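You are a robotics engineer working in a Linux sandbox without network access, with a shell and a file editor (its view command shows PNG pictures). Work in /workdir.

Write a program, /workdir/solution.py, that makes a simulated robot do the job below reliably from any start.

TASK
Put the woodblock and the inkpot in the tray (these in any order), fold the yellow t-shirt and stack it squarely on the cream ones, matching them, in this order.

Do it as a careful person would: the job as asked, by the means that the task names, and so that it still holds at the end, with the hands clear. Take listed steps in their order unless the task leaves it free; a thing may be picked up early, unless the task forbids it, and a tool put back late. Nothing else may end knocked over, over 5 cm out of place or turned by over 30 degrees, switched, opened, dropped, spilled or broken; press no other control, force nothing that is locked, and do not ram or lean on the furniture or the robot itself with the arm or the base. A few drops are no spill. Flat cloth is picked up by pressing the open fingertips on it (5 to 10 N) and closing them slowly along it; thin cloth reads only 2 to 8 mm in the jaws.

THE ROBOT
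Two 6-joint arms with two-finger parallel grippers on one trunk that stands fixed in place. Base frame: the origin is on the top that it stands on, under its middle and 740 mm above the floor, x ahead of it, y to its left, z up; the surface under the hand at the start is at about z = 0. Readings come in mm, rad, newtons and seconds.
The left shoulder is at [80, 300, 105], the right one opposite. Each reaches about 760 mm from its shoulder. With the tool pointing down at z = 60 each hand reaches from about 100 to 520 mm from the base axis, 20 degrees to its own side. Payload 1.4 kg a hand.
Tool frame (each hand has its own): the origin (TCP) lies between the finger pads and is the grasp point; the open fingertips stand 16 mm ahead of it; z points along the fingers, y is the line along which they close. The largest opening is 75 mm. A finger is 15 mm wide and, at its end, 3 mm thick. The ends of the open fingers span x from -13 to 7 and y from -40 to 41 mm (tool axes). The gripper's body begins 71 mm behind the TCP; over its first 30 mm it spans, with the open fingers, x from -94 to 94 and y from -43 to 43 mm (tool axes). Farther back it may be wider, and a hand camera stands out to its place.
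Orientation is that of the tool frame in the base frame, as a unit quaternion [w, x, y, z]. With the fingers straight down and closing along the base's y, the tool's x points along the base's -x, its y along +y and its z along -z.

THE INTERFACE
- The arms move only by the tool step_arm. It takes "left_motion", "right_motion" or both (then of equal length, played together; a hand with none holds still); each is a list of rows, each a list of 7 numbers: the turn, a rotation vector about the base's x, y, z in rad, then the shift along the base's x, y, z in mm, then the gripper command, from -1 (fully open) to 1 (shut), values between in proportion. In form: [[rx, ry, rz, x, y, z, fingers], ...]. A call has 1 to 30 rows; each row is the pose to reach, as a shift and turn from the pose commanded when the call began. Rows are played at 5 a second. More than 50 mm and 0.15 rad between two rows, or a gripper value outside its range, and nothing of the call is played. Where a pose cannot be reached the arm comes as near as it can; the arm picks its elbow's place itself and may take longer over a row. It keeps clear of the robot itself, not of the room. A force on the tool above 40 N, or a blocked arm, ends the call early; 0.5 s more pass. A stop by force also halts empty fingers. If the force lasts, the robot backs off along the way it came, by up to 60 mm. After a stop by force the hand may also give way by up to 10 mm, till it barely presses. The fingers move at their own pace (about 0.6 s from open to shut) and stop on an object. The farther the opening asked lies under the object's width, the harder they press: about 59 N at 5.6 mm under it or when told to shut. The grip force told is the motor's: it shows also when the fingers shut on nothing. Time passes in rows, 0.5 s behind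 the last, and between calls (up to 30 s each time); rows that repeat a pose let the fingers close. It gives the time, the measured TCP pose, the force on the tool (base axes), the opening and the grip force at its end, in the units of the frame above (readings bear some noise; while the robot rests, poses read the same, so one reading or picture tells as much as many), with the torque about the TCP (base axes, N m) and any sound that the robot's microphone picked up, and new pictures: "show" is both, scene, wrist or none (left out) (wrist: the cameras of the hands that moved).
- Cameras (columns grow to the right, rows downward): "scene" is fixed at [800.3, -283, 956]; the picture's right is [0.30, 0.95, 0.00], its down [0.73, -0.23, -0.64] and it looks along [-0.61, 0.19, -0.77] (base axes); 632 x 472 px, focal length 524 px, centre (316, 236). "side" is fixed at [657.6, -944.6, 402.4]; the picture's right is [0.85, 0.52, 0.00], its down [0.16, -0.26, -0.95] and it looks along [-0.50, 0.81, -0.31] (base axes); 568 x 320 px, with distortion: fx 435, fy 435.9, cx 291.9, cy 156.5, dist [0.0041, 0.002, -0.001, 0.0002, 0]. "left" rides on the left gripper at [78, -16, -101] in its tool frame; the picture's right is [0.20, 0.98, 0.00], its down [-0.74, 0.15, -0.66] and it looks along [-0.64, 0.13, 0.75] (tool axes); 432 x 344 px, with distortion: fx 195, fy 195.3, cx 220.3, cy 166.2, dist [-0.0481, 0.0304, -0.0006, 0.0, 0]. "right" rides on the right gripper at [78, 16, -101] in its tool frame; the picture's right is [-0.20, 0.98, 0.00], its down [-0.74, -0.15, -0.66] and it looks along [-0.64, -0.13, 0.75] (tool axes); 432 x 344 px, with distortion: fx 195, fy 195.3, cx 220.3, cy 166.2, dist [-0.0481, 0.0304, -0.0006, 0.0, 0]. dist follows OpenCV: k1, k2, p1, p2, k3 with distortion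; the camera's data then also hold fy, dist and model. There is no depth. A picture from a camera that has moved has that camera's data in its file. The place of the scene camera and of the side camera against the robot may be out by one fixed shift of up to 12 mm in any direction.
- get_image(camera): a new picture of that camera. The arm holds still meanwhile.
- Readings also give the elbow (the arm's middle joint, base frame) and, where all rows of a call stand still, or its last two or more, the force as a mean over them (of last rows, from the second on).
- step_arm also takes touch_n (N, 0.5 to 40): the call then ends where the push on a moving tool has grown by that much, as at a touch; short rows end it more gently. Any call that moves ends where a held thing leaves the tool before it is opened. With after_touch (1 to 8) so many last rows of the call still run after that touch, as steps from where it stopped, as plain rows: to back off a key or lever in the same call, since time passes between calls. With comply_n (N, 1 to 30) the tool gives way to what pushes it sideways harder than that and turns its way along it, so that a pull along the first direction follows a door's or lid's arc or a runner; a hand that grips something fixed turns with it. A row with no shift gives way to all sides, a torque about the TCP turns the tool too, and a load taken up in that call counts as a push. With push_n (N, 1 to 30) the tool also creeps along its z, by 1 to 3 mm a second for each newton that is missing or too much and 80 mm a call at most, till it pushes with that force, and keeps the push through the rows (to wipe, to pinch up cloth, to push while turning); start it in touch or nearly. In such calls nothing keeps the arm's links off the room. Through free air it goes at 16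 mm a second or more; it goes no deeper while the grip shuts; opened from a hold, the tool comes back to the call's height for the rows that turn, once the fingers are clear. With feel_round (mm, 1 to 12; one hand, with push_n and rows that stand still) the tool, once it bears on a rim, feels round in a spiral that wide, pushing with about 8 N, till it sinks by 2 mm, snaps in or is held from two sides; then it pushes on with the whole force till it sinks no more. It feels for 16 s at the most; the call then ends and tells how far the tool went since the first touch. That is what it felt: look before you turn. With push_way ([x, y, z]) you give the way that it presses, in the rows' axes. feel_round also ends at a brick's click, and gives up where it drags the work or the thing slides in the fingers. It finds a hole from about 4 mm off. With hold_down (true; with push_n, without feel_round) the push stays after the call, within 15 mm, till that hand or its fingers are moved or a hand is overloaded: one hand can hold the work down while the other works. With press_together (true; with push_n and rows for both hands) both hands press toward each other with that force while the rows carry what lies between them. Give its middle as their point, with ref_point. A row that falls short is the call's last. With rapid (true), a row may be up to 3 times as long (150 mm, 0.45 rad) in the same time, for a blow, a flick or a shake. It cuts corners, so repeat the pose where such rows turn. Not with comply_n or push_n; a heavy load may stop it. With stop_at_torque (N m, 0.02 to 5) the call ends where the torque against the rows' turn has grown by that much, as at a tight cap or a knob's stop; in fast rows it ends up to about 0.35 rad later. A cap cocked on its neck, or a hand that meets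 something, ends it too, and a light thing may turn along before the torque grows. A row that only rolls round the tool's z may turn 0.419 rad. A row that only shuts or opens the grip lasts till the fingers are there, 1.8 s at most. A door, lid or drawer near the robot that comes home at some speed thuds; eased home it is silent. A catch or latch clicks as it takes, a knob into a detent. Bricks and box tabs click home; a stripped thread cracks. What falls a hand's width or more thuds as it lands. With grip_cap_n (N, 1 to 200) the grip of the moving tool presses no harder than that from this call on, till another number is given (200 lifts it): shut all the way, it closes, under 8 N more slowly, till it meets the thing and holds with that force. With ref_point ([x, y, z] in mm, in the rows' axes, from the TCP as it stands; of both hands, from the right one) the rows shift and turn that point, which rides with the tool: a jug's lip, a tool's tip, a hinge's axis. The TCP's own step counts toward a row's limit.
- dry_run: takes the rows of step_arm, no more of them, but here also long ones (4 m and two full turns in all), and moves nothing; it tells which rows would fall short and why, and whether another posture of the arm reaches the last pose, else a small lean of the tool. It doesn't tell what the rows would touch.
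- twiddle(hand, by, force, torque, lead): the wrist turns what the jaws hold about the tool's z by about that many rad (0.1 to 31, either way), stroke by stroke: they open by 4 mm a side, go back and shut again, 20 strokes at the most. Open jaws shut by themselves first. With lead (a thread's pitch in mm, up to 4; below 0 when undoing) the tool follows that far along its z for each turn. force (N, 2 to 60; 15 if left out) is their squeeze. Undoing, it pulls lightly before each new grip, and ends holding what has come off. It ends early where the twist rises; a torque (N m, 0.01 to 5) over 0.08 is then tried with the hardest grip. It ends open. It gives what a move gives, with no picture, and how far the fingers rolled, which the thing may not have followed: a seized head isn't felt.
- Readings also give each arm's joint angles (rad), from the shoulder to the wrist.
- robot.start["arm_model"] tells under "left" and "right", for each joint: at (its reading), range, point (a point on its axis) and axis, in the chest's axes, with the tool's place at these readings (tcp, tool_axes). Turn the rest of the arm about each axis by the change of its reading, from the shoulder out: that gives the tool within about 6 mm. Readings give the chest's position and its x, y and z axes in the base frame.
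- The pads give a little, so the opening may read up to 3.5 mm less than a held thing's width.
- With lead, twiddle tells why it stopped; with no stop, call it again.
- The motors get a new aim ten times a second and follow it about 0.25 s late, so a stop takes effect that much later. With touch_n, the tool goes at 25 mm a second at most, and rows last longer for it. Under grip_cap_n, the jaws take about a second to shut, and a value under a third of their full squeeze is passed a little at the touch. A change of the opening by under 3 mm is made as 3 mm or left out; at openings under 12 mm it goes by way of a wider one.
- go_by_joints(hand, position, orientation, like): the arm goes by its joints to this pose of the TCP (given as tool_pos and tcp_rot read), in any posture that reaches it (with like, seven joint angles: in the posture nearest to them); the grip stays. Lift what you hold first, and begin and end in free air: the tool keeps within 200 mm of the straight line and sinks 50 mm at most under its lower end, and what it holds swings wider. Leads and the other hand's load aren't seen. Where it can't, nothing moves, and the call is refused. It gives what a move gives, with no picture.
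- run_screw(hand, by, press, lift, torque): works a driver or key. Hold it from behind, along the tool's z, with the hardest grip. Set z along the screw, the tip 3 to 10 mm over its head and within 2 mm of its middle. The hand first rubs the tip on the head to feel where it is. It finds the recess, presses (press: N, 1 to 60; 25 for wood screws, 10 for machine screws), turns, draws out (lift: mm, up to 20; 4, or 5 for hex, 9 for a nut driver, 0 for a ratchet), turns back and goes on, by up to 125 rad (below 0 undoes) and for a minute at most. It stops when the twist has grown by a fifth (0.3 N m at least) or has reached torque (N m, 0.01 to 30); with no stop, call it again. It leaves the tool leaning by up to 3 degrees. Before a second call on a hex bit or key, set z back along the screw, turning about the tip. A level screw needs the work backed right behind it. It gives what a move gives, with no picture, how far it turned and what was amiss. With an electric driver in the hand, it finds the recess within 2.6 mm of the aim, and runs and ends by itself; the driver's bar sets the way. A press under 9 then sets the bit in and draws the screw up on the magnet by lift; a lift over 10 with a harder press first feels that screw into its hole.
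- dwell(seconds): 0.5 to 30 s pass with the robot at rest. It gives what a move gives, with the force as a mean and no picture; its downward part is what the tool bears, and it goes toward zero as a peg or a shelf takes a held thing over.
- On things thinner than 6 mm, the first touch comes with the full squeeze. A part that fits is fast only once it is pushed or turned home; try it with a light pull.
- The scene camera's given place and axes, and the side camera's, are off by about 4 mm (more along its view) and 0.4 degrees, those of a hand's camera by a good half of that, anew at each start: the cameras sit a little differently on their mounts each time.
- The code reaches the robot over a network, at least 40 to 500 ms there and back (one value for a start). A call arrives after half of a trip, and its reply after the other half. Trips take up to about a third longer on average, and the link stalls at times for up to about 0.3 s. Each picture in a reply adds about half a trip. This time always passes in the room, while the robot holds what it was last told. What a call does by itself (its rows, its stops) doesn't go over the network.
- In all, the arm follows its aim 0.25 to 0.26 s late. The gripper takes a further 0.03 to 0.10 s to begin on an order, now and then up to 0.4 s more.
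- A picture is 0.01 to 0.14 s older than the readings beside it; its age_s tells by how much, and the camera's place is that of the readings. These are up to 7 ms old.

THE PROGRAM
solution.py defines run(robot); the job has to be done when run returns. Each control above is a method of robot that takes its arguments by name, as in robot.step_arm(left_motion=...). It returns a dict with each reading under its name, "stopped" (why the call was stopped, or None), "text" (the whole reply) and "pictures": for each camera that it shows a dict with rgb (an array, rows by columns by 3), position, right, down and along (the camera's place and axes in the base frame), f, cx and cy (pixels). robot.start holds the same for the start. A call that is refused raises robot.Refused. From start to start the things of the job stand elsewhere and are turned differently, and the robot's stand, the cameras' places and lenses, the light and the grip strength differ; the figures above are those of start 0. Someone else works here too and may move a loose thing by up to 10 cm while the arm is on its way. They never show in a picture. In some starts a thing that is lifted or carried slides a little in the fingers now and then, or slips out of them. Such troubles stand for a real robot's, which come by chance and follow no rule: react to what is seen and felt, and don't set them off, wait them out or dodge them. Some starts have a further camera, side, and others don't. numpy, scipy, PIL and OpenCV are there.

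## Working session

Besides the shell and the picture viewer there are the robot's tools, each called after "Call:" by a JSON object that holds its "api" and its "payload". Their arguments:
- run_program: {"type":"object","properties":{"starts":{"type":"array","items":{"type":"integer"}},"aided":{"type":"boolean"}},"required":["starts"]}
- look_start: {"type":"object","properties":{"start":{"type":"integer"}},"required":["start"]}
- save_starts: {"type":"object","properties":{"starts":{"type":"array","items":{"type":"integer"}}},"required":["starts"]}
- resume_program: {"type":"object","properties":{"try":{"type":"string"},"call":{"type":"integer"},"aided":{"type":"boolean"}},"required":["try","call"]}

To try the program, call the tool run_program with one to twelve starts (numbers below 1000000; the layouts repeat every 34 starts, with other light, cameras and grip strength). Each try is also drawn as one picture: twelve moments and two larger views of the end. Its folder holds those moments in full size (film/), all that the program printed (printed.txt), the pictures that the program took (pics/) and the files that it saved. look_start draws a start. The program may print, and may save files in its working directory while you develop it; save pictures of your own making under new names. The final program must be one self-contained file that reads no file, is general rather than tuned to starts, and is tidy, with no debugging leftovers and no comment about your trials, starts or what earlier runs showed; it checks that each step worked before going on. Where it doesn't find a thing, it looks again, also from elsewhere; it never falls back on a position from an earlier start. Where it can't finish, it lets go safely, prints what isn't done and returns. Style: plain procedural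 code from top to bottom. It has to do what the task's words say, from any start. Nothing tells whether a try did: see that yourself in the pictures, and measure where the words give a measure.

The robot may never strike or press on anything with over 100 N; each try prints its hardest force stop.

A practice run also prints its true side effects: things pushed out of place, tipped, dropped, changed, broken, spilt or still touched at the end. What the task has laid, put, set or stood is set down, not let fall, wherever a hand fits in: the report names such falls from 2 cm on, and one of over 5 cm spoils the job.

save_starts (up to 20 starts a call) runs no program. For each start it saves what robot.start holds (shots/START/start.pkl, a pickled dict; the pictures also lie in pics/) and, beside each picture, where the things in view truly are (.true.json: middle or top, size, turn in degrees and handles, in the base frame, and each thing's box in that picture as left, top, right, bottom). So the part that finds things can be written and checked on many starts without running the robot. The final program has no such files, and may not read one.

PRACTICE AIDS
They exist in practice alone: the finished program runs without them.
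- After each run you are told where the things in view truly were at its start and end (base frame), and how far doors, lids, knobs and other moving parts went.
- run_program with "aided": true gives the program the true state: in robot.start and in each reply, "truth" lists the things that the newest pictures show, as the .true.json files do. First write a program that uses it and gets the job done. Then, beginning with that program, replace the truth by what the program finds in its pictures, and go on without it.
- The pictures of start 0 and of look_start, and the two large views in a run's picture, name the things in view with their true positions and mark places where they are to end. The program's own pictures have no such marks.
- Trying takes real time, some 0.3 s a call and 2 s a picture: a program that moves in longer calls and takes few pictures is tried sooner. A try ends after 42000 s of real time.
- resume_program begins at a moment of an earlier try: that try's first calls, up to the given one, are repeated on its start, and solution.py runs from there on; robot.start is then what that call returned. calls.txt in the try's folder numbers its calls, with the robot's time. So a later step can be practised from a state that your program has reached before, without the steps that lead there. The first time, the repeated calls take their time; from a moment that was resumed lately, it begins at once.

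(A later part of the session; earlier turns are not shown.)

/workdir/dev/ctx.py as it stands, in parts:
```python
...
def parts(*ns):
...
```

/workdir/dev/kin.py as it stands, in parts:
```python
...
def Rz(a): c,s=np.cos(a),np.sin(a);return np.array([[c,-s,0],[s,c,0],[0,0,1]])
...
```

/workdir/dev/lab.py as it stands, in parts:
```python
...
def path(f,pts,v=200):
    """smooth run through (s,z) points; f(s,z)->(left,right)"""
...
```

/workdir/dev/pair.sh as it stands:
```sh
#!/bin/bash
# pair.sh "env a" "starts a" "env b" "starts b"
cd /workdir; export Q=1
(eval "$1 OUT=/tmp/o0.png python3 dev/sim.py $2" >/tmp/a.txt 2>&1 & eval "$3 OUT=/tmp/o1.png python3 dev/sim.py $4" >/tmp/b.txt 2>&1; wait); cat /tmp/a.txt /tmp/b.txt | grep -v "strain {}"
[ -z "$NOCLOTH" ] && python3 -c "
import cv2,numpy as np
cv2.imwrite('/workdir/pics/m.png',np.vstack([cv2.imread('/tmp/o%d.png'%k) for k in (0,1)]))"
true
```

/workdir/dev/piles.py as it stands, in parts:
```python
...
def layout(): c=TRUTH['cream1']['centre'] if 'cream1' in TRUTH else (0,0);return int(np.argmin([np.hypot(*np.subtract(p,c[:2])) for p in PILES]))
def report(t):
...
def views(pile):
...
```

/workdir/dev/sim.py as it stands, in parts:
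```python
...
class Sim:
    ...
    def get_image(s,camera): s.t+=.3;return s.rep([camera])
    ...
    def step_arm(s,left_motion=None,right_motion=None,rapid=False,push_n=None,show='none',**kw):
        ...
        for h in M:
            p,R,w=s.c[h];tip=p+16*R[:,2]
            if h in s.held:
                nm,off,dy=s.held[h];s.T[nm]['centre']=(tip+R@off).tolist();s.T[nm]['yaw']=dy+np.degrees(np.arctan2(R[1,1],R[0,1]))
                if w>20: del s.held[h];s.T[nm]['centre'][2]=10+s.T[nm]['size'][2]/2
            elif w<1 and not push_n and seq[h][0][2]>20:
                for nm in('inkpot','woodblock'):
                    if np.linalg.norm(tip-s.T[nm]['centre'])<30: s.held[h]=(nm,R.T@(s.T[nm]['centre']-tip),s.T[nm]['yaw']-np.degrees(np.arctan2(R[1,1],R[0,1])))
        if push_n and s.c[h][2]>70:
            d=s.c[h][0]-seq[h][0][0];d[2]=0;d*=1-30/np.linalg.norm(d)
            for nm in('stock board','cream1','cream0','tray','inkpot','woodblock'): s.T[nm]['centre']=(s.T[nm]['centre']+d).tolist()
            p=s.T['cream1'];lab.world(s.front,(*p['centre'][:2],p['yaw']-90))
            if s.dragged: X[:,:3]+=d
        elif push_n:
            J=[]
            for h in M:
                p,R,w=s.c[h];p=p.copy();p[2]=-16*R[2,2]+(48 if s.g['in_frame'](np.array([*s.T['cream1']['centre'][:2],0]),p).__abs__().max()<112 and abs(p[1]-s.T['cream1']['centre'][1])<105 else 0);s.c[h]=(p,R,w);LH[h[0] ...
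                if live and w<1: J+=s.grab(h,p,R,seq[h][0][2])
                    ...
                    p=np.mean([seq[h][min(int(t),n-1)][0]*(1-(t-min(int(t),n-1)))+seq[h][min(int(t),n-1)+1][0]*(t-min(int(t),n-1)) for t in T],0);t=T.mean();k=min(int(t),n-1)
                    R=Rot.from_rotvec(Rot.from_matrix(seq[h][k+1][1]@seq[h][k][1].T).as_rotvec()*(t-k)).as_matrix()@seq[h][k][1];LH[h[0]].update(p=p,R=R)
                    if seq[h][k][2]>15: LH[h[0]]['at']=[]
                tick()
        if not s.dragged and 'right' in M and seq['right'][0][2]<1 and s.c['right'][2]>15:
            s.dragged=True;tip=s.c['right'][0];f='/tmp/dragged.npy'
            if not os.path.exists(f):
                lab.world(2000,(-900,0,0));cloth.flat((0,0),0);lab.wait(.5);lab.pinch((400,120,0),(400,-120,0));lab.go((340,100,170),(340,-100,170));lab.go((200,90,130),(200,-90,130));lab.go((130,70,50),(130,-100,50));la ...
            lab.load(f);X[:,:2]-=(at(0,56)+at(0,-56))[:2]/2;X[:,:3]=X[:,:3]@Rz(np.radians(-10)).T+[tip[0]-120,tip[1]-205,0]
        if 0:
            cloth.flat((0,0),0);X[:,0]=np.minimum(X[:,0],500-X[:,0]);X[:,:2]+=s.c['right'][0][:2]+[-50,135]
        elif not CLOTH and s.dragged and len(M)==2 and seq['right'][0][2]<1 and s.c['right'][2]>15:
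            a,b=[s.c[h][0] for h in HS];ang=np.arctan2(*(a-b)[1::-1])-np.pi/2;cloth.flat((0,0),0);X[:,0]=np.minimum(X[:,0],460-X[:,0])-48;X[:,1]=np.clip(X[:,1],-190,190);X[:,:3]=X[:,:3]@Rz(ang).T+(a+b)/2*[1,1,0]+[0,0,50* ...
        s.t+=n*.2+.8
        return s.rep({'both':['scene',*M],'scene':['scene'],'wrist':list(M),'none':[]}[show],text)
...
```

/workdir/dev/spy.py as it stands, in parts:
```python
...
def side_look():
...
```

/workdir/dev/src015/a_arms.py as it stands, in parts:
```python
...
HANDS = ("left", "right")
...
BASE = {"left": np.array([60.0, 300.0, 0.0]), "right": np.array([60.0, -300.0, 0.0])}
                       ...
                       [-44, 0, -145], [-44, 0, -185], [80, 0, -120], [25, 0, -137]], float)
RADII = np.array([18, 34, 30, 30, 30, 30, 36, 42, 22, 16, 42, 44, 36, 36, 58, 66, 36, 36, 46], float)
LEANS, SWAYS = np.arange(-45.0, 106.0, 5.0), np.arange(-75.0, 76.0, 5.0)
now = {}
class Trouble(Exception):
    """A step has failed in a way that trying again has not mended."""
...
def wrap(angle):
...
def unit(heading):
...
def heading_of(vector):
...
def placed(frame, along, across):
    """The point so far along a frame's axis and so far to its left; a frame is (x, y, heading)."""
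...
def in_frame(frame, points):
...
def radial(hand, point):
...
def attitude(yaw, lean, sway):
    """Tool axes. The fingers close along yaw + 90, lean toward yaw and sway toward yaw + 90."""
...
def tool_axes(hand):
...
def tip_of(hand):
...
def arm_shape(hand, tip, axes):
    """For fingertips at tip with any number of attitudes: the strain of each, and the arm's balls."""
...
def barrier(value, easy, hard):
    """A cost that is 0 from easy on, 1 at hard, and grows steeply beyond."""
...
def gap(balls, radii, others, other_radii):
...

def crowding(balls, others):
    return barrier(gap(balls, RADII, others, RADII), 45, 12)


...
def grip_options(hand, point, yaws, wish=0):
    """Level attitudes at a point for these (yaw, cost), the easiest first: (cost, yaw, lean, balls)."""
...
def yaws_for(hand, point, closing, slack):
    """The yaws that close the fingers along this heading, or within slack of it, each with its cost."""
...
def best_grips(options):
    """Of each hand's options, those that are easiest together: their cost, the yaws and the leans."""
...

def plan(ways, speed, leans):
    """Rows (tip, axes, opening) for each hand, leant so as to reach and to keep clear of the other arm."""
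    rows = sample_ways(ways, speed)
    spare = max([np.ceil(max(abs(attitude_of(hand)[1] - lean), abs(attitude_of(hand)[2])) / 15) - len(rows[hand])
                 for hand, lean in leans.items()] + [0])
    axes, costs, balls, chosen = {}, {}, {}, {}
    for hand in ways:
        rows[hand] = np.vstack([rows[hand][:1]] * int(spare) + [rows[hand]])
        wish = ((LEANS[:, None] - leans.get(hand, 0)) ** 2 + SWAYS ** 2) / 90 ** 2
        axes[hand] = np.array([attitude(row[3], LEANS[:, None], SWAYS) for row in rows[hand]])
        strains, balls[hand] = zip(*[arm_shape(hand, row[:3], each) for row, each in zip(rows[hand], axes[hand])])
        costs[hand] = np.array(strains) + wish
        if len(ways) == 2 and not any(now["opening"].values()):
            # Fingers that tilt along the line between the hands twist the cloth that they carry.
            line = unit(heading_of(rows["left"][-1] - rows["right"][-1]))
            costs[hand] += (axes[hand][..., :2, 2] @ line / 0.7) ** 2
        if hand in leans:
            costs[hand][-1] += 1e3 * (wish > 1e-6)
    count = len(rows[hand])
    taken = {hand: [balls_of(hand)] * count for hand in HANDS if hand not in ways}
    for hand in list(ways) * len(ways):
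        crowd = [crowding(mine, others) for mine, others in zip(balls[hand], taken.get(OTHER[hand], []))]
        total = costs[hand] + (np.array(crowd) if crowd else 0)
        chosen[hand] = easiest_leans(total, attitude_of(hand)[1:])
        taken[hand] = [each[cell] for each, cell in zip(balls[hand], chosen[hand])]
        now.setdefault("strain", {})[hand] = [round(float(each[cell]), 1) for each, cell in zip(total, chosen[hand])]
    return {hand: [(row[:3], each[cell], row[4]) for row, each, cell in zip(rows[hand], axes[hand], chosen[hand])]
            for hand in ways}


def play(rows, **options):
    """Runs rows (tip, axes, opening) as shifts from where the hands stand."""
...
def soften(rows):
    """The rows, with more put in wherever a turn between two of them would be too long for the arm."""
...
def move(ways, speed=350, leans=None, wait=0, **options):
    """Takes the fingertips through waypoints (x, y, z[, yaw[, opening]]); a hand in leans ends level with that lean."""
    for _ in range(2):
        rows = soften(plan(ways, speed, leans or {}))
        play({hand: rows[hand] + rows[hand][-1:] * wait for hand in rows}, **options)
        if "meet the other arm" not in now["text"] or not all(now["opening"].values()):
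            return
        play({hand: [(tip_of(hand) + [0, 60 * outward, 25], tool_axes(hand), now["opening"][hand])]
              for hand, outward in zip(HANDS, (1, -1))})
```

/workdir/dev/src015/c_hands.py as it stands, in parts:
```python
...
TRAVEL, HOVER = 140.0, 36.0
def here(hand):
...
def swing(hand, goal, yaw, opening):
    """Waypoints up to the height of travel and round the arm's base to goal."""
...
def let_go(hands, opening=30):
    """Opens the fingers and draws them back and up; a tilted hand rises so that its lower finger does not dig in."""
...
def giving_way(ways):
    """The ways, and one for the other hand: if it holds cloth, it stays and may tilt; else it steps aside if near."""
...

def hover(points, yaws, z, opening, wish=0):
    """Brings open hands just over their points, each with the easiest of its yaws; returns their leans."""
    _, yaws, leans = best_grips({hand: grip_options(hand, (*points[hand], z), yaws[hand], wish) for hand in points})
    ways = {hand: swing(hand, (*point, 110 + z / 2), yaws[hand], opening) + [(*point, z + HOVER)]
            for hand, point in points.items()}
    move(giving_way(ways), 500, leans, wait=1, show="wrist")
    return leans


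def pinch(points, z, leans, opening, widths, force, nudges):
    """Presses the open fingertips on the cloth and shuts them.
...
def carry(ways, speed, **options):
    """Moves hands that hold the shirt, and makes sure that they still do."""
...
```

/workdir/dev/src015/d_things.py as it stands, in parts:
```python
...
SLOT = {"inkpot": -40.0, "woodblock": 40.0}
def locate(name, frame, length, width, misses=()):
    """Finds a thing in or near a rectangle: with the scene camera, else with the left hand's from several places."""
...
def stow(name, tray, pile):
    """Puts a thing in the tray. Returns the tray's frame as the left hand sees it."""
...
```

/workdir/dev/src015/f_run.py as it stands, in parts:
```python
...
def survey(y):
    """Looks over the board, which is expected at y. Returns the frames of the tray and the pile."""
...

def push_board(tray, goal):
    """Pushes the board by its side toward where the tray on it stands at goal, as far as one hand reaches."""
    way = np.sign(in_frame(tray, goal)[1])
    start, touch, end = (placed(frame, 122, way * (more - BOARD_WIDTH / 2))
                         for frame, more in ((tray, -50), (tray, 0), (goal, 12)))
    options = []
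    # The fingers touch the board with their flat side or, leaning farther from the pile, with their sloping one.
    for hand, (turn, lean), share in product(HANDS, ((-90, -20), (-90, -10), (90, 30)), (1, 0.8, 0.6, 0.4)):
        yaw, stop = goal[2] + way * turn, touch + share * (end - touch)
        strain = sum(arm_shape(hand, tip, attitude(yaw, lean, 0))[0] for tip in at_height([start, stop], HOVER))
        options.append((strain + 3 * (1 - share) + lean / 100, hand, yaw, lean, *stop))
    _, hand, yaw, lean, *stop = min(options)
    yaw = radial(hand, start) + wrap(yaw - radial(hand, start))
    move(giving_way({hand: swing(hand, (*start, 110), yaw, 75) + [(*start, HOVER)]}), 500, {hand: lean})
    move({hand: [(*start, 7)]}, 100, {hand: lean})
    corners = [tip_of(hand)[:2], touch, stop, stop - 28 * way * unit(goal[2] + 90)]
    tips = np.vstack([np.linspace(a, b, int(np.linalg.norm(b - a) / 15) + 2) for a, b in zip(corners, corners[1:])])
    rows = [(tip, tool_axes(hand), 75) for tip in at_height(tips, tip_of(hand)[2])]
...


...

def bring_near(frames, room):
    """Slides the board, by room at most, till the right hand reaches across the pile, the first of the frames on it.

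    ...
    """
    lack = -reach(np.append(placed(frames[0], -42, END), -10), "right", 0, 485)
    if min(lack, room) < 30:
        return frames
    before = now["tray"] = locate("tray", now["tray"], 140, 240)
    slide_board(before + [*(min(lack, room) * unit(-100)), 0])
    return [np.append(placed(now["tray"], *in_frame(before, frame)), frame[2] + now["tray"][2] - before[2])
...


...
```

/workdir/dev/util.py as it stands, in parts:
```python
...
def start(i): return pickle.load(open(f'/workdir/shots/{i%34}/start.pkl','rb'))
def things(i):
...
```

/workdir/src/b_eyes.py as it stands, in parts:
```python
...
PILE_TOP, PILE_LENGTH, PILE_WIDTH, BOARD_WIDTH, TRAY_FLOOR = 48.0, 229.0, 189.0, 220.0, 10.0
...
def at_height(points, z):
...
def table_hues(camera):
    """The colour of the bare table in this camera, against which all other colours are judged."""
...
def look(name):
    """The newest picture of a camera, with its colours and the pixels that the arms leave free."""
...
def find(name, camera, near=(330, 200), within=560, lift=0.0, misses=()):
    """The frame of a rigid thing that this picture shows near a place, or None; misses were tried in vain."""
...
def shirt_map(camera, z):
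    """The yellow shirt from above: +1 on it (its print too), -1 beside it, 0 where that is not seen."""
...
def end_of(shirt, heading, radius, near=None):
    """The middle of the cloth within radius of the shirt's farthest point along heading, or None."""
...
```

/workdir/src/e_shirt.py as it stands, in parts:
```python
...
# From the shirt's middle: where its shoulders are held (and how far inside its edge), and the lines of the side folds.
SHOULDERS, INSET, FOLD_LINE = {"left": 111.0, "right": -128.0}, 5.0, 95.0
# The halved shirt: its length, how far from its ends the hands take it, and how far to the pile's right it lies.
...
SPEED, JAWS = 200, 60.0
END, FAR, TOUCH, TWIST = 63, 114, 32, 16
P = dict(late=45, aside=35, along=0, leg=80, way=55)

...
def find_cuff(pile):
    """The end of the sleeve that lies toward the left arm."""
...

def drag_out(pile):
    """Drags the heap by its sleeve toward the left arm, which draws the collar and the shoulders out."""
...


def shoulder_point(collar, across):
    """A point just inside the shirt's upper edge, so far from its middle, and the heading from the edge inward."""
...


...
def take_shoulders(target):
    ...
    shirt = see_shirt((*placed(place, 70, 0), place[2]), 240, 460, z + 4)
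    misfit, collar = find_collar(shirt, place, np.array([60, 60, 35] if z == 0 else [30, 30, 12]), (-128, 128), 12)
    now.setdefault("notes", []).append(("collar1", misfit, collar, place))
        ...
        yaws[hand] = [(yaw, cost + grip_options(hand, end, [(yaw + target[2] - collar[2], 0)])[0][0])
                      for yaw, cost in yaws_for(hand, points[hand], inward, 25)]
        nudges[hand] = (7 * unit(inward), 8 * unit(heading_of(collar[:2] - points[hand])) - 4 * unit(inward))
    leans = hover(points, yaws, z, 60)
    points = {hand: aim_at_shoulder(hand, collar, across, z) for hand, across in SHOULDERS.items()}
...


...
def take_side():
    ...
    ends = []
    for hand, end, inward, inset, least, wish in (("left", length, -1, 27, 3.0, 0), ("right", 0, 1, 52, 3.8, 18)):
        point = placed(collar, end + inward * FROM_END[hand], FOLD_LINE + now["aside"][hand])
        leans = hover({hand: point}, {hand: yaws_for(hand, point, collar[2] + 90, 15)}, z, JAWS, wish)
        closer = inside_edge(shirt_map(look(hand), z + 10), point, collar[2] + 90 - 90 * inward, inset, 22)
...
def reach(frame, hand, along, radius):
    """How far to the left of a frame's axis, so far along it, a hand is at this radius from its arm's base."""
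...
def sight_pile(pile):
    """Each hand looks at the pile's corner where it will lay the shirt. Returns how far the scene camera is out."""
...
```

```bash
cd /workdir && cp -r src dev/src016 && python3 - <<'E'
import re
def sub(f,a,b):
    s=open(f).read();assert s.count(a)==1,(f,a,s.count(a));open(f,'w').write(s.replace(a,b))
A='src/a_arms.py';C='src/c_hands.py';E_='src/e_shirt.py';F='src/f_run.py'
sub(A,"22, 16, 42, 44,","22, 16, 56, 44,")
sub(A,"""def crowding(balls, others):
    return barrier(gap(balls, RADII, others, RADII), 45, 12)""","""def crowding(balls, others, room=0):
    return barrier(gap(balls, RADII, others, RADII) - room, 45, 12)""")
sub(A,"def plan(ways, speed, leans):","def plan(ways, speed, leans, room):")
sub(A,"crowding(mine, others) for","crowding(mine, others, room) for")
sub(A,"""    for _ in range(2):
        rows = soften(plan(ways, speed, leans or {}))
        play({hand: rows[hand] + rows[hand][-1:] * wait for hand in rows}, **options)
        if "meet the other arm" not in now["text"] or not all(now["opening"].values()):
            return
        play({hand: [(tip_of(hand) + [0, 60 * outward, 25], tool_axes(hand), now["opening"][hand])]
              for hand, outward in zip(HANDS, (1, -1))})
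""","""    for room in (0, 20, 40):
        rows = soften(plan(ways, speed, leans or {}, room))
        play({hand: rows[hand] + rows[hand][-1:] * wait for hand in rows}, **options)
        if "meet the other arm" not in now["text"]:
            return
        # Empty hands part and begin again; with something held, the arms first tilt apart and then finish the move.
        if all(now["opening"].values()):
            play({hand: [(tip_of(hand) + [0, 60 * outward, 25], tool_axes(hand), now["opening"][hand])]
                  for hand, outward in zip(HANDS, (1, -1))})
        else:
            ways = {hand: [tip_of(hand)] * 2 + way[-1:] for hand, way in ways.items()}
""")
sub(C,"""def hover(points, yaws, z, opening, wish=0):
    \"\"\"Brings open hands just over their points, each with the easiest of its yaws; returns their leans.\"\"\"
    _, yaws, leans = best_grips({hand: grip_options(hand, (*points[hand], z), yaws[hand], wish) for hand in points})
    ways = {hand: swing(hand, (*point, 110 + z / 2), yaws[hand], opening) + [(*point, z + HOVER)]
            for hand, point in points.items()}""","""def hover(points, yaws, z, opening, **wishes):
    \"\"\"Brings open hands just over their points, each with the easiest of its yaws; returns their leans.\"\"\"
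    _, yaws, leans = best_grips({hand: grip_options(hand, (*points[hand], z), yaws[hand], wishes.get(hand, 0))
                                 for hand in points})
    ways = {hand: swing(hand, (*point, 110 + z / 2), yaws[hand], opening) + [(*point, z + HOVER, yaws[hand], opening)]
            for hand, point in points.items()}""")
s=open(E_).read()
a=s.index("def drag_out");b=s.index("def shoulder_point")
s=s[:a]+'''def take_cuff(pile):
    """Pinches the middle of that sleeve's cuff with the right hand. Returns where."""
    for _ in range(3):
        expected = find_cuff(pile)
        yaw = min(15, radial("right", expected) + 80)
        leans = hover({"right": expected}, {"right": [(yaw, 0)]}, 0, 34)
        corner = end_of(shirt_map(look("right"), 3), 108, 32, expected)
        if corner is not None and np.linalg.norm(corner - expected) < 45:
            cuff = corner + 20 * unit(205)
            pinch({"right": cuff}, 0, leans, 34, (1.5, 9), 8, {"right": [-8 * unit(108)] * 2})
            return cuff
    raise Trouble("the sleeve is not to be seen")


def drag_out(pile):
    """Drags the heap by its sleeve till it lies beside the pile, which draws the collar and the shoulders out."""
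    cuff, yaw = take_cuff(pile), here("right")[3]
    end = np.array([372, max(min(placed(pile, -70, -62)[1], max(cuff[1] + 290, -55)), cuff[1] + 220)])
    # A heap near the robot is first drawn outward, so that the right hand finds room at its shoulder.
    outward = max(270 - cuff[0], 0)
    first = cuff + 60 * unit(95 if cuff[0] > 230 or cuff[1] > -300 else 50)
    second = (335 + 0.85 * outward, max(first[1] + 30, end[1] - 178 - 0.3 * outward))
    # The sleeve stays taut as it comes down, so that its cuff does not fall on the shoulder.
    low = 16 + np.clip(in_frame(pile, end)[1] + 180, 0, PILE_TOP)
    spots = [(*first, 190), (*second, 145), (*(end - 80 * unit(58)), 128), (*(end - 28 * unit(58)), low + 40), (*end, low)]
    # On its way the hand turns as far as its wrist allows, which takes the twist out of the sleeve.
    way = [(*cuff, 190, yaw)] + [(*spot, min(radial("right", spot) + 108, yaw + 170)) for spot in spots]
    leans = best_grips({"right": grip_options("right", spots[-1], [(way[-1][3], 0)])})[2]
    carry({"right": way, "left": [here("left"), here("left"), (290, max(end[1] + 270, 220), 170, 0)]}, 250, leans=leans)
    let_go(["right"], 40)
    now["collar"] = np.array([*(end - [150, 170]), -14]), 0.0


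'''+s[b:]
open(E_,'w').write(s)
sub(E_,'5.0, 95.0','5.0, 87.0')
sub(E_,'END, FAR, TOUCH, TWIST = 63, 114, 32, 16','END, FAR, TOUCH, TWIST = 68, 109, 37, 16')
sub(E_,'P = dict(late=45, aside=35, along=0, leg=80, way=55)','P = dict(late=45, aside=35)')
sub(E_,'np.array([60, 60, 35] if z == 0 else [30, 30, 12])','np.array([55, 55, 25])')
sub(E_,"""        nudges[hand] = (7 * unit(inward), 8 * unit(heading_of(collar[:2] - points[hand])) - 4 * unit(inward))
    leans = hover(points, yaws, z, 60)""","""        to_neck = unit(heading_of(collar[:2] - points[hand]))
        nudges[hand] = (5 * to_neck + 7 * unit(inward), 8 * to_neck - 4 * unit(inward))
    # The left hand's camera is over the pile, so that hand leans as little as it can.
    leans = hover(points, yaws, z, 60, left=-30)""")
sub(E_,"""    for hand, end, inward, inset, least, wish in (("left", length, -1, 27, 3.0, 0), ("right", 0, 1, 52, 3.8, 18)):""","""    for hand, end, inward, inset, least in (("left", length, -1, 27, 3.0), ("right", 0, 1, 52, 3.8)):""")
sub(E_,"z, JAWS, wish)","z, JAWS, right=18)")
s=open(F).read()
a=s.index("def push_board");b=s.index("def bring_near")
s=s[:a]+'''def board_under(tray):
    """The frame of the point on the board that its load is centred on."""
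    return np.array([*placed(tray, 140, 0), tray[2]])


def push_board(board, goal, extra):
    """Pushes the board by its side toward goal and extra beyond, as far as one stroke goes. Returns that stroke."""
    along, across = in_frame(board, goal)
    way = np.sign(across)
    slope = np.clip(along / abs(across), -0.36, 0.36)
    forward = slope * unit(board[2]) + way * unit(board[2] + 90)
    options = []
    # Two open fingers square the board up. Where no hand can use them, shut ones push, swayed away from the pile.
    for hand, opening, length in product(HANDS, (75, 0), np.linspace(abs(across) + extra, 20, 6)):
        pose = (goal[2] - 90 * way, -10, 0) if opening else (board[2], 0, 30 * way)
        steer = 0 if opening else way * np.clip(300 * (goal[2] - board[2]) / length, -25, 25)
        touch = placed(board, steer, 0) - BOARD_WIDTH / 2 * forward
        ends = at_height([touch - 45 * forward, touch + length * forward], HOVER)
        strain = sum(arm_shape(hand, tip, attitude(*pose))[0] for tip in ends)
        cost = strain - 3 * length / (abs(across) + extra) + (0 if opening else 0.5 + 9 * (length > 140))
        options.append((cost, hand, opening, length, pose, *touch))
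    _, hand, opening, length, (yaw, lean, sway), *touch = min(options)
    corners = touch + np.outer([-45, 0, length, length - 28], forward)
    yaw = radial(hand, corners[0]) + wrap(yaw - radial(hand, corners[0]))
    move(giving_way({hand: swing(hand, (*corners[0], 110), yaw, opening)}), 500)
    axes = attitude(yaw, lean, sway)
    play(soften({hand: [(tip, axes, opening) for tip in at_height([corners[0]] * 5, [100, 65, 35, 18, 7])]}))
    spots = np.vstack([np.linspace(a, b, int(np.linalg.norm(b - a) / 15) + 2) for a, b in zip(corners, corners[1:])])
    rows = [(tip, axes, opening) for tip in at_height(spots, tip_of(hand)[2])]
    play({hand: rows}, push_n=4, push_way=[0, 0, -1], show="both")
    play({hand: [(tip_of(hand) + [0, 0, rise], axes, width) for rise, width in ((40, opening), (110, opening), (140, 40))]})
    now.setdefault("notes", []).append(("push", hand, opening, min(options)[0], length * forward))
    return length * forward


def slide_board(goal, may_overshoot=False):
    """Slides the board till the tray on it stands at goal."""
    extra, first = 0, in_frame(board_under(now["tray"]), board_under(goal))[1]
    for _ in range(8):
        before = now["tray"]
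        lack = in_frame(board_under(before), board_under(goal))[1]
        if abs(lack) < 20 or may_overshoot and lack * first < 0:
            return
        stroke = push_board(board_under(before), board_under(goal), extra)
        now["tray"] = locate("tray", before + [*stroke, 0], 140, 260)
        extra = extra + 12 if np.linalg.norm((now["tray"] - before)[:2]) < 10 else 0
        now.setdefault("notes", []).append(("slid", in_frame(board_under(now["tray"]), board_under(goal)), now["tray"][2] - goal[2]))
    raise Trouble("the board does not slide to its place")


'''+s[b:]
open(F,'w').write(s)
sub(F,"""    if min(lack, room) < 30:""","""    if min(lack, room) < 45:""")
sub(F,"slide_board(before + [*(min(lack, room) * unit(-100)), 0])","slide_board(before + [*(min(lack, room) * unit(max(before[2] - 108, -100))), 0], may_overshoot=True)")
E
cat > /tmp/q2.py <<'E'
import sys;sys.path.insert(0,'/workdir/dev')
from ctx import *
globals().update(parts(*'abcdef'))
for i in range(34):
    T=util.things(i);p=T['cream1'];pile=np.array([*p['centre'][:2],p['yaw']%180-90]);pt=placed(pile,-42,END)
    lack=-reach(np.append(pt,-10),'right',0,485)
    y=T['yellow t-shirt'];cuff=np.array(y['own_corners'][2][:2])+[-5,12]
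    end=np.array([372, max(min(placed(pile, -70, -62)[1], max(cuff[1] + 290, -55)), cuff[1] + 220)])
    collar=np.array([*(end-[150,170]),-14]);target=np.append(placed(pile,-124,-42),pile[2]);points={};yaws={}
    s=''
    if lack<45:
      for w in (0,-30):
        for hand,across in SHOULDERS.items():
            points[hand],inward=shoulder_point(collar,across)
            e=(*placed(target,*in_frame(collar,points[hand])),48)
            yaws[hand]=[(yaw,cost+grip_options(hand,e,[(yaw+target[2]-collar[2],0)])[0][0]) for yaw,cost in yaws_for(hand,points[hand],inward,25)]
        c,ys,ls=best_grips({hand:grip_options(hand,(*points[hand],0),yaws[hand],w*(hand=='left')) for hand in points})
        s+=' c%.1f L(%4d,%3d) R(%4d,%3d)'%(c,ys['left'],ls['left'],ys['right'],ls['right'])
      s+=' shoulder gap %.0f'%(-in_frame(pile,points['left'])[1]-94)
    print(i,pile.round(),'r %.0f lack %.0f'%(np.linalg.norm(pt-BASE['right'][:2]),lack),'end',end.round(),s)
E
python3 /tmp/q2.py
```

```text
0 [359.  42.  -2.] r 486 lack 1 end [372 -55]  c1.2 L(-124, 20) R( -74,  0) c1.8 L(  46,-10) R( -74,  0) shoulder gap 79
1 [431. 231. -18.] r 703 lack 240 end [372.  83.] 
2 [401.  40.   0.] r 506 lack 23 end [372 -55]  c1.2 L(-124, 20) R( -74,  0) c1.7 L(  46,-10) R( -74,  0) shoulder gap 75
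3 [430. -12.  -9.] r 496 lack 13 end [372. -62.]  c1.3 L(-124, 20) R( -74,  0) c1.7 L(  46,-10) R( -74,  0) shoulder gap 51
4 [412.  34.  -2.] r 510 lack 29 end [372 -55]  c1.2 L(-124, 20) R( -74,  0) c1.7 L(  46,-10) R( -74,  0) shoulder gap 73
5 [415.  97.   1.] r 559 lack 82 end [372 -55] 
6 [362. -27. -12.] r 444 lack -46 end [372. -73.]  c1.4 L(-124, 25) R( -74,  0) c1.8 L(  45,-15) R( -74,  0) shoulder gap 39
7 [394.  28.  -1.] r 493 lack 9 end [372 -55]  c1.2 L(-124, 20) R( -74,  0) c1.7 L(  46,-10) R( -74,  0) shoulder gap 64
8 [453. 308.   0.] r 762 lack 299 end [372. 202.] 
9 [339.  78.   7.] r 496 lack 12 end [372 -55]  c1.1 L(-124, 20) R( -74,  0) c1.8 L(-124, 15) R( -74,  0) shoulder gap 104
10 [421. 364.   8.] r 789 lack 318 end [372. 199.] 
11 [409. 147.  13.] r 583 lack 106 end [372.  -9.] 
12 [366.  27.   2.] r 473 lack -14 end [372 -55]  c1.1 L(-124, 20) R( -74,  0) c1.8 L(  46,-10) R( -74,  0) shoulder gap 59
13 [382.  62.  -1.] r 514 lack 32 end [372 -55]  c1.3 L(-124, 20) R( -74,  0) c1.8 L(  46,-10) R( -74,  0) shoulder gap 98
14 [368.  34. -12.] r 496 lack 13 end [372 -55]  c1.5 L(-124, 20) R(  96,  0) c1.8 L(  46,-10) R(  96,  0) shoulder gap 82
15 [388.  93.  14.] r 524 lack 42 end [372 -55]  c1.0 L(-124, 20) R( -74,  0) c1.7 L(-124, 15) R( -74,  0) shoulder gap 96
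16 [370. -19.  -5.] r 446 lack -43 end [372. -75.]  c1.3 L(-124, 25) R( -74,  0) c1.8 L(  45,-15) R( -74,  0) shoulder gap 42
17 [353.  -2.   2.] r 441 lack -48 end [372. -66.]  c1.1 L(-124, 20) R( -74,  0) c1.8 L(  46,-10) R( -74,  0) shoulder gap 41
18 [373.  79.   9.] r 511 lack 28 end [372 -55]  c1.1 L(-124, 20) R( -74,  0) c1.8 L(  46,-10) R( -74,  0) shoulder gap 97
19 [410. 190.  -5.] r 643 lack 171 end [372.  28.] 
20 [364. -21.  -2.] r 437 lack -53 end [372. -81.]  c1.2 L(-119, 25) R( -74,  0) c1.8 L(  50,-15) R( -74,  0) shoulder gap 42
21 [342.   5.   7.] r 435 lack -54 end [372. -65.]  c1.0 L(-124, 20) R( -74,  0) c1.8 L(-124, 20) R( -74,  0) shoulder gap 42
22 [389. -15. -15.] r 474 lack -13 end [372. -57.]  c1.4 L(-124, 20) R( -74,  0) c1.8 L(  45,-10) R( -74,  0) shoulder gap 44
23 [433. 110.  -8.] r 591 lack 121 end [372. -21.] 
24 [404. 100.   7.] r 548 lack 69 end [372 -55] 
25 [398.   7.   6.] r 470 lack -17 end [372. -62.]  c1.0 L(-124, 20) R( -74,  0) c1.7 L(  45,-10) R( -74,  0) shoulder gap 36
26 [387.  58.  -4.] r 518 lack 36 end [372 -55]  c1.3 L(-124, 20) R( -74,  0) c1.8 L(  46,-10) R( -74,  0) shoulder gap 99
27 [371.  -3.  -2.] r 456 lack -32 end [372. -63.]  c1.1 L(-124, 20) R( -74,  0) c1.8 L(  46,-10) R( -74,  0) shoulder gap 42
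28 [378.   4.  -8.] r 473 lack -13 end [372 -55]  c1.3 L(-124, 20) R( -74,  0) c1.8 L(  46,-10) R( -74,  0) shoulder gap 50
29 [463. 376.   3.] r 823 lack 362 end [372. 102.] 
30 [370.  -3.  -8.] r 463 lack -25 end [372 -55]  c1.3 L(-124, 20) R( -74,  0) c1.8 L(  46,-10) R( -74,  0) shoulder gap 42
31 [356.  91.  21.] r 497 lack 13 end [372 -55]  c0.9 L(-124, 20) R( -74,  0) c1.6 L(-124, 15) R( -74,  0) shoulder gap 86
32 [407.  36.  -2.] r 509 lack 27 end [372 -55]  c1.2 L(-124, 20) R( -74,  0) c1.7 L(  46,-10) R( -74,  0) shoulder gap 75
33 [402.  20.  -3.] r 494 lack 11 end [372 -55]  c1.2 L(-124, 20) R( -74,  0) c1.7 L(  46,-10) R( -74,  0) shoulder gap 60
```

```bash
cd /workdir && sed -i 's/cuff\[1\] + 290, -55/cuff[1] + 290, -40/' src/e_shirt.py /tmp/q2.py && sed -i 's/for w in (0,-30)/for w in (0,-8,-15)/' /tmp/q2.py && python3 /tmp/q2.py | grep gap | cut -d' ' -f1,8-
```

```text
0 486 lack 1 end [372 -40]  c1.2 L(-124, 10) R( -74,  0) c1.3 L(-124, 10) R( -74,  0) c1.4 L(-124, 10) R( -74,  0) shoulder gap 64
2 r 506 lack 23 end [372 -40]  c1.1 L(-124, 10) R( -74,  0) c1.2 L(-124, 10) R( -74,  0) c1.3 L(-124, 10) R( -74,  0) shoulder gap 60
3 lack 13 end [372. -62.]  c1.3 L(-124, 20) R( -74,  0) c1.4 L(-124, 20) R( -74,  0) c1.5 L(  46,-10) R( -74,  0) shoulder gap 51
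4 510 lack 29 end [372 -40]  c1.1 L(-124, 10) R( -74,  0) c1.2 L(-124, 10) R( -74,  0) c1.4 L(-124, 10) R( -74,  0) shoulder gap 58
6 -46 end [372. -73.]  c1.4 L(-124, 25) R( -74,  0) c1.6 L(-124, 25) R( -74,  0) c1.7 L(  50,-10) R( -74,  0) shoulder gap 39
7 493 lack 9 end [372 -40]  c1.1 L(-124, 10) R( -74,  0) c1.2 L(-124, 10) R( -74,  0) c1.3 L(-124, 10) R( -74,  0) shoulder gap 49
9 r 496 lack 12 end [372 -40]  c1.1 L(-124, 10) R( -74,  0) c1.2 L(-124, 10) R( -74,  0) c1.3 L(-124, 10) R( -74,  0) shoulder gap 90
12 r 473 lack -14 end [372 -40]  c1.1 L(-124, 10) R( -74,  0) c1.1 L(-124, 10) R( -74,  0) c1.3 L(-124, 10) R( -74,  0) shoulder gap 44
13 514 lack 32 end [372 -40]  c1.2 L(-124, 10) R( -74,  0) c1.3 L(-124, 10) R( -74,  0) c1.4 L(-124, 10) R( -74,  0) shoulder gap 83
14 lack 13 end [372 -40]  c1.3 L(-124, 15) R(  96,  5) c1.4 L(-124, 10) R(  96, 10) c1.6 L(-124, 10) R(  96, 10) shoulder gap 68
15 524 lack 42 end [372 -40]  c1.0 L(-124, 10) R( -74,  0) c1.0 L(-124, 10) R( -74,  0) c1.2 L(-124, 10) R( -74,  0) shoulder gap 82
16 lack -43 end [372. -75.]  c1.3 L(-124, 25) R( -74,  0) c1.4 L(-124, 25) R( -74,  0) c1.6 L(-124, 25) R( -74,  0) shoulder gap 42
17 r 441 lack -48 end [372. -66.]  c1.1 L(-124, 20) R( -74,  0) c1.2 L(-124, 20) R( -74,  0) c1.4 L(-124, 20) R( -74,  0) shoulder gap 41
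18 r 511 lack 28 end [372 -40]  c1.0 L(-124, 10) R( -74,  0) c1.1 L(-124, 10) R( -74,  0) c1.2 L(-124, 10) R( -74,  0) shoulder gap 82
20 lack -53 end [372. -81.]  c1.2 L(-119, 25) R( -74,  0) c1.4 L(-119, 25) R( -74,  0) c1.6 L(-119, 25) R( -74,  0) shoulder gap 42
21 7.] r 435 lack -54 end [372. -65.]  c1.0 L(-124, 20) R( -74,  0) c1.2 L(-124, 20) R( -74,  0) c1.3 L(-124, 20) R( -74,  0) shoulder gap 42
22 -13 end [372. -57.]  c1.4 L(-124, 20) R( -74,  0) c1.5 L(-124, 20) R( -74,  0) c1.6 L(  45,-10) R( -74,  0) shoulder gap 44
25 6.] r 470 lack -17 end [372. -62.]  c1.0 L(-124, 20) R( -74,  0) c1.1 L(-124, 20) R( -74,  0) c1.3 L(-124, 20) R( -74,  0) shoulder gap 36
26 518 lack 36 end [372 -40]  c1.3 L(-124, 10) R( -74,  0) c1.3 L(-124, 10) R( -74,  0) c1.5 L(-124, 10) R( -74,  0) shoulder gap 84
27 456 lack -32 end [372. -63.]  c1.1 L(-124, 20) R( -74,  0) c1.3 L(-124, 20) R( -74,  0) c1.5 L(-124, 20) R( -74,  0) shoulder gap 42
28 r 473 lack -13 end [372. -48.]  c1.2 L(-124, 15) R( -74,  0) c1.3 L(-124, 15) R( -74,  0) c1.5 L(-124, 15) R( -74,  0) shoulder gap 43
30 463 lack -25 end [372. -55.]  c1.3 L(-124, 15) R( -74,  0) c1.4 L(-124, 15) R( -74,  0) c1.5 L(-124, 15) R( -74,  0) shoulder gap 42
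31 497 lack 13 end [372 -40]  c0.8 L(-124, 10) R( -74,  0) c0.9 L(-124, 10) R( -74,  0) c1.0 L(-124, 10) R( -74,  0) shoulder gap 72
32 509 lack 27 end [372 -40]  c1.1 L(-124, 10) R( -74,  0) c1.2 L(-124, 10) R( -74,  0) c1.4 L(-124, 10) R( -74,  0) shoulder gap 60
33 494 lack 11 end [372 -40]  c1.1 L(-124, 10) R( -74,  0) c1.2 L(-124, 10) R( -74,  0) c1.3 L(-124, 10) R( -74,  0) shoulder gap 45
```

```bash
cd /workdir && python3 - <<'E'
def sub(f,a,b):
    s=open(f).read();assert s.count(a)==1,(f,a,s.count(a));open(f,'w').write(s.replace(a,b))
E_='src/e_shirt.py'
sub(E_,"""    # The left hand's camera is over the pile, so that hand leans as little as it can.
    leans = hover(points, yaws, z, 60, left=-30)""","""    leans = hover(points, yaws, z, 60)""")
sub(E_,"yaws_for(hand, points[hand], inward, 25)]","yaws_for(hand, points[hand], inward + 10 * (hand == \"left\"), 25)]")
sub('dev/sim.py',"if push_n and s.c[h][2]>70:\n            d=s.c[h][0]-seq[h][0][0];d[2]=0;d*=1-30/np.linalg.norm(d)","if push_n and np.linalg.norm(s.c[h][0]-seq[h][0][0])>12:\n            d=s.c[h][0]-seq[h][0][0];d[2]=0;d*=1-17/np.linalg.norm(d)")
sub('dev/sim.py',"X[:,:3]@Rz(np.radians(-10)).T+[tip[0]-120,tip[1]-205,0]","X[:,:3]@Rz(np.radians(-14)).T+[tip[0]-150,tip[1]-170,0]")
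E
cat > dev/var.py <<'E'


def before(spy):
    k=VAR['k']=layout() if 'cream1' in TRUTH else -1
_pat=pat;_flaws=flaws
def pat(pile):
    now['robot'].get_image(camera='scene');side_look()
    if TRUTH: report('laid')
    _pat(pile)
def flaws(pile):
    w=_flaws(pile);side_look()
    if TRUTH: report('end')
    views(pile)
    return w
E
cat > dev/p17.py <<'E'


def main(robot):
    now.update(robot.start, robot=robot, scene=robot.start["pictures"]["scene"], opening=dict.fromkeys(HANDS, 75.0))
    now["table"] = {name: table_hues(robot.start["pictures"][name]) for name in ("scene", *HANDS)}
    now["scene shift"] = np.zeros(3)
    glimpse = find("tray", look("scene"))
    tray, pile = survey(60 if glimpse is None else glimpse[1])
    for name in SLOT:
        tray = stow(name, tray, pile)
    play({"left": [(tip_of("left") + [0, 0, 10], tool_axes("left"), 60)]}, grip_cap_n=200)
    tray,pile=survey(tray[1])
    now["tray"] = tray
    room = -in_frame(tray, find_cuff(pile))[1] - BOARD_WIDTH / 2 - 195
    pile = survey(bring_near([pile], room)[0][1])[1]
    pile += sight_pile(pile)
    now["tray"] = now["tray"] + now["scene shift"]
    bring_near([pile], 130)
    slide_board(tray + now["scene shift"])
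E
dev/build.sh dev/spy.py dev/piles.py dev/var.py; sed -n 120,175p dev/sim.py
S='SET="find_collar=lambda s,g,d,h,b:(1,g);inside_edge=lambda s,p,i,n,d:p;flaws=lambda p:[];end_of=lambda s,h,r,n=None:np.array(util.things(I)[\"yellow t-shirt\"][\"own_corners\"][2][:2])+[-5,12.]"'; echo
```

```text
1169 solution.py
        if 0:
            cloth.flat((0,0),0);X[:,0]=np.minimum(X[:,0],500-X[:,0]);X[:,:2]+=s.c['right'][0][:2]+[-50,135]
        elif not CLOTH and s.dragged and len(M)==2 and seq['right'][0][2]<1 and s.c['right'][2]>15:
            a,b=[s.c[h][0] for h in HS];ang=np.arctan2(*(a-b)[1::-1])-np.pi/2;cloth.flat((0,0),0);X[:,0]=np.minimum(X[:,0],460-X[:,0])-48;X[:,1]=np.clip(X[:,1],-190,190);X[:,:3]=X[:,:3]@Rz(ang).T+(a+b)/2*[1,1,0]+[0,0,50*(a[2]>50)]
        s.t+=n*.2+.8
        return s.rep({'both':['scene',*M],'scene':['scene'],'wrist':list(M),'none':[]}[show],text)
if __name__=='__main__':
    from mont import mont
    src=open('/workdir/solution.py').read();os.makedirs('/tmp/fk%d'%os.getpid(),exist_ok=True);os.chdir('/tmp/fk%d'%os.getpid());ims=[];labs=[]
    for i in map(int,sys.argv[1:]):
        g={};exec(compile(src,'solution.py','exec'),g);exec(os.environ.get('SET',''),g);f=Sim(i,g);t=time.time()
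        if os.environ.get('Q'): g['print']=lambda *a,**k:print(*a) if str(a[0])[:4] in('TROU','Stop') else None
        g['run'](f);p=f.T['cream1']
        print('start',i,'time',round(f.t,1),'calls',f.n,'cpu',round(time.time()-t,1),f.worst,lab.fmt(lab.judge(p['centre'],p['yaw']-90)) if CLOTH and np.median(X[:,2])>45 and np.ptp(X[:,0])<400 and np.linalg.norm(X[:,:2].mean(0)-p['centre'][:2])<80 else '')
        if os.environ.get('L'): [print(e['tag'],np.array(e['r'].get('left_tool_pos',0)).round(),np.array(e['r'].get('right_tool_pos',0)).round(),e['strain'] and (e["strain"] if os.environ.get("FULL") else {h:max(v) for h,v in e["strain"].items()}),e.get('notes')) for e in g['LOG'] if any(t in e['tag'] for t in os.environ['L'].split())]
        if os.environ.get('N'): print(*[n for e in g['LOG'] for n in e.get('notes',[]) if n[0] in os.environ['N'].split()])
        print('   strain',{(e['tag'],h[0]):max(v) for e in g.get('LOG',[]) for h,v in (e['strain'] or {}).items() if max(v)>2.5})
        for tg,im in f.ims:
            if any(t in tg for t in os.environ.get('TAGS','.').split()) and im is not None: ims.append(im);labs.append('%d %s'%(i,tg[:22]))
        if CLOTH: lab.shot('end','t',330);ims.append(lab.IMS[-1]);labs.append('end');k=-len(ims)%COLS;ims+=[0*ims[-1]]*k;labs+=['']*k
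    if CLOTH: mont(ims,os.environ.get('OUT','/workdir/pics/m.png'),COLS,int(os.environ.get('W',240)),labs)
    os.system('rm -rf /tmp/fk%d'%os.getpid())
```

```bash
cd /workdir && cat > dev/chk.sh <<'E'
#!/bin/bash
# chk.sh "starts a" "starts b": planner check without cloth
S='SET="find_collar=lambda s,g,d,h,b:(1,g);inside_edge=lambda s,p,i,n,d:p;flaws=lambda p:[];end_of=lambda s,h,r,n=None:np.array(TRUTH[\"yellow t-shirt\"][\"own_corners\"][2][:2])+[-5,12.]"'
NOCLOTH=1 dev/pair.sh "$S" "$1" "$S" "$2"
E
chmod +x dev/chk.sh; time N="push slid" dev/chk.sh "1 8 10 29 5" "19 11 23 24 15"
```

```text
start 1 time 175.3 calls 77 cpu 12.4 {('take_side.hover', 'gap'): 13, ('take_side.pinch', 'gap'): 12, ('fold_sides.carry', 'gap'): 11, ('fold_sides.let_go', 'gap'): 10, ('slide_board.push_board', 'left', 'unreach'): -0.09} 
('push', 'left', 75, -2.99875, array([ -26. , -147.6])) ('slid', array([ 0. , -0.1]), 0.0) ('push', 'left', 75, -2.9987499999999994, array([ -18.6, -105.5])) ('slid', array([-0.5, -0.3]), 0.0) ('push', 'right', 0, -0.8404371648314106, array([ 19.6, 113.4])) ('slid', array([-22.5, 142.2]), -1.0) ('push', 'right', 0, -1.9831190850064138, array([ 22.8, 117.1])) ('slid', array([-4.3, 23.9]), -1.0) ('push', 'left', 75, -2.9987499999999994, array([ 4.1, 23.9])) ('slid', array([1.4, 2.9]), -2.0)
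   strain {('halve.carry', 'r'): 2.6}
start 8 time 175.1 calls 77 cpu 11.8 {('bring_near.push_board', 'left', 'unreach'): -0.05, ('drag_out.carry', 'right', 'unreach'): -0.3, ('drag_out.let_go', 'right', 'unreach'): -0.45, ('bring_near.clear_view', 'left', 'jump'): 0.69, ('slide_board.push_board', 'left', 'unreach'): -0.1} 
('push', 'left', 75, -2.99875, array([-14. , -79.6])) ('slid', array([-0. ,  1.2]), 0.0) ('push', 'left', 75, -2.998674678763853, array([ -40.3, -228.8])) ('slid', array([-0.3,  1.5]), 0.0) ('push', 'right', 0, -0.8144197054795936, array([ 23.9, 136.5])) ('slid', array([ 28.9, 176.8]), -1.0) ('push', 'right', 0, -1.4183660536509608, array([ 20.6, 113.7])) ('slid', array([ 9.5, 61.6]), -1.0) ('push', 'left', 75, -2.99875, array([10.5, 61.4])) ('slid', array([ 0.6, -1.4]), -1.0)
   strain {('drag_out.carry', 'r'): 29.5}
start 10 time 163.1 calls 70 cpu 11.4 {('bring_near.push_board', 'left', 'unreach'): -0.03, ('drag_out.carry', 'right', 'unreach'): -0.4, ('drag_out.carry', 'right', 'jump'): 0.72, ('drag_out.let_go', 'right', 'unreach'): -0.54, ('bring_near.clear_view', 'left', 'jump'): 0.65, ('slide_board.push_board', 'left', 'unreach'): -0.15} 
('push', 'left', 75, -2.99875, array([ -20.7, -117.3])) ('slid', array([0.9, 1.4]), 0.0) ('push', 'left', 75, -2.5347742579494446, array([ -37.1, -210.5])) ('slid', array([1. , 0.8]), 0.0) ('push', 'right', 0, -0.8114953619678777, array([ 25.7, 144.7])) ('slid', array([ 56.4, 182.5]), -1.0) ('push', 'left', 75, -2.901450741963027, array([ 33.7, 188. ])) ('slid', array([-0.6, -2.2]), -1.0)
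   strain {('drag_out.carry', 'r'): 34.1}
start 29 time 174.7 calls 77 cpu 12.0 {('bring_near.push_board', 'left', 'unreach'): -0.37, ('slide_board.push_board', 'left', 'unreach'): -0.1} 
('push', 'left', 75, 3.682769216267336, array([ -42.4, -240.6])) ('slid', array([ 0.9, -1.3]), 0.0) ('push', 'left', 75, -2.9174343683614787, array([ -22.4, -127.2])) ('slid', array([-0.4, -0.3]), 0.0) ('push', 'right', 0, -0.23067925032552083, array([15.9, 89.4])) ('slid', array([ 60.5, 275. ]), 0.0) ('push', 'right', 0, -0.8296772557697489, array([ 22.6, 122.8])) ('slid', array([ 30.2, 160.4]), -2.0) ('push', 'left', 75, -2.99875, array([ 30.2, 160.4])) ('slid', array([-2.2, -4.4]), 0.0)
Stopped: the tray is nowhere to be seen. Not done: fold and stack the shirt.
start 5 time 141.3 calls 65 cpu 10.7 {} 
('push', 'left', 75, -2.9836748734770486, array([-14.2, -80.3])) ('slid', array([-0.2, -0.9]), 0.0) ('push', 'right', 0, -2.49875, array([14. , 79.4]))
start 19 time 138.5 calls 61 cpu 10.4 {} 
('push', 'left', 75, -2.99875, array([ -28. , -158.8])) ('slid', array([-0.3,  2.9]), 0.0) ('push', 'right', 0, -1.9721388719805932, array([ 23.1, 133.3])) ('slid', array([20.6, -0.2]), 11.0)
start 11 time 144.7 calls 64 cpu 10.6 {} 
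('push', 'left', 0, -2.49875, array([ -7.5, -85.5])) ('slid', array([ 0.5, -0.2]), 0.0) ('push', 'right', 0, -2.49875, array([ 8. , 85.4])) ('slid', array([ 5.9, 13.7]), -6.0)
start 23 time 140.5 calls 62 cpu 10.2 {('take_side.pinch', 'gap'): 14, ('fold_sides.carry', 'gap'): 8, ('fold_sides.let_go', 'gap'): 10} 
('push', 'left', 75, -2.9987499999999994, array([ -19.9, -112.7])) ('slid', array([-0.5,  0.1]), 0.0) ('push', 'right', 0, -2.49875, array([ 19.4, 112.8])) ('slid', array([ 3.7, -6. ]), 2.0)
   strain {('fold_sides.carry', 'l'): 3.6, ('fold_sides.carry', 'r'): 3.1}
start 24 time 134.5 calls 60 cpu 10.2 {} 
('push', 'left', 75, -2.8343101709350838, array([-11.1, -62.8])) ('slid', array([1.1, 1.1]), 0.0) ('push', 'right', 0, -2.49875, array([12., 64.])) ('slid', array([ 1.1, -2.9]), 1.0)
start 15 time 109.9 calls 49 cpu 8.6 {} 

real	1m0.490s
user	1m47.909s
sys	0m2.656s
```

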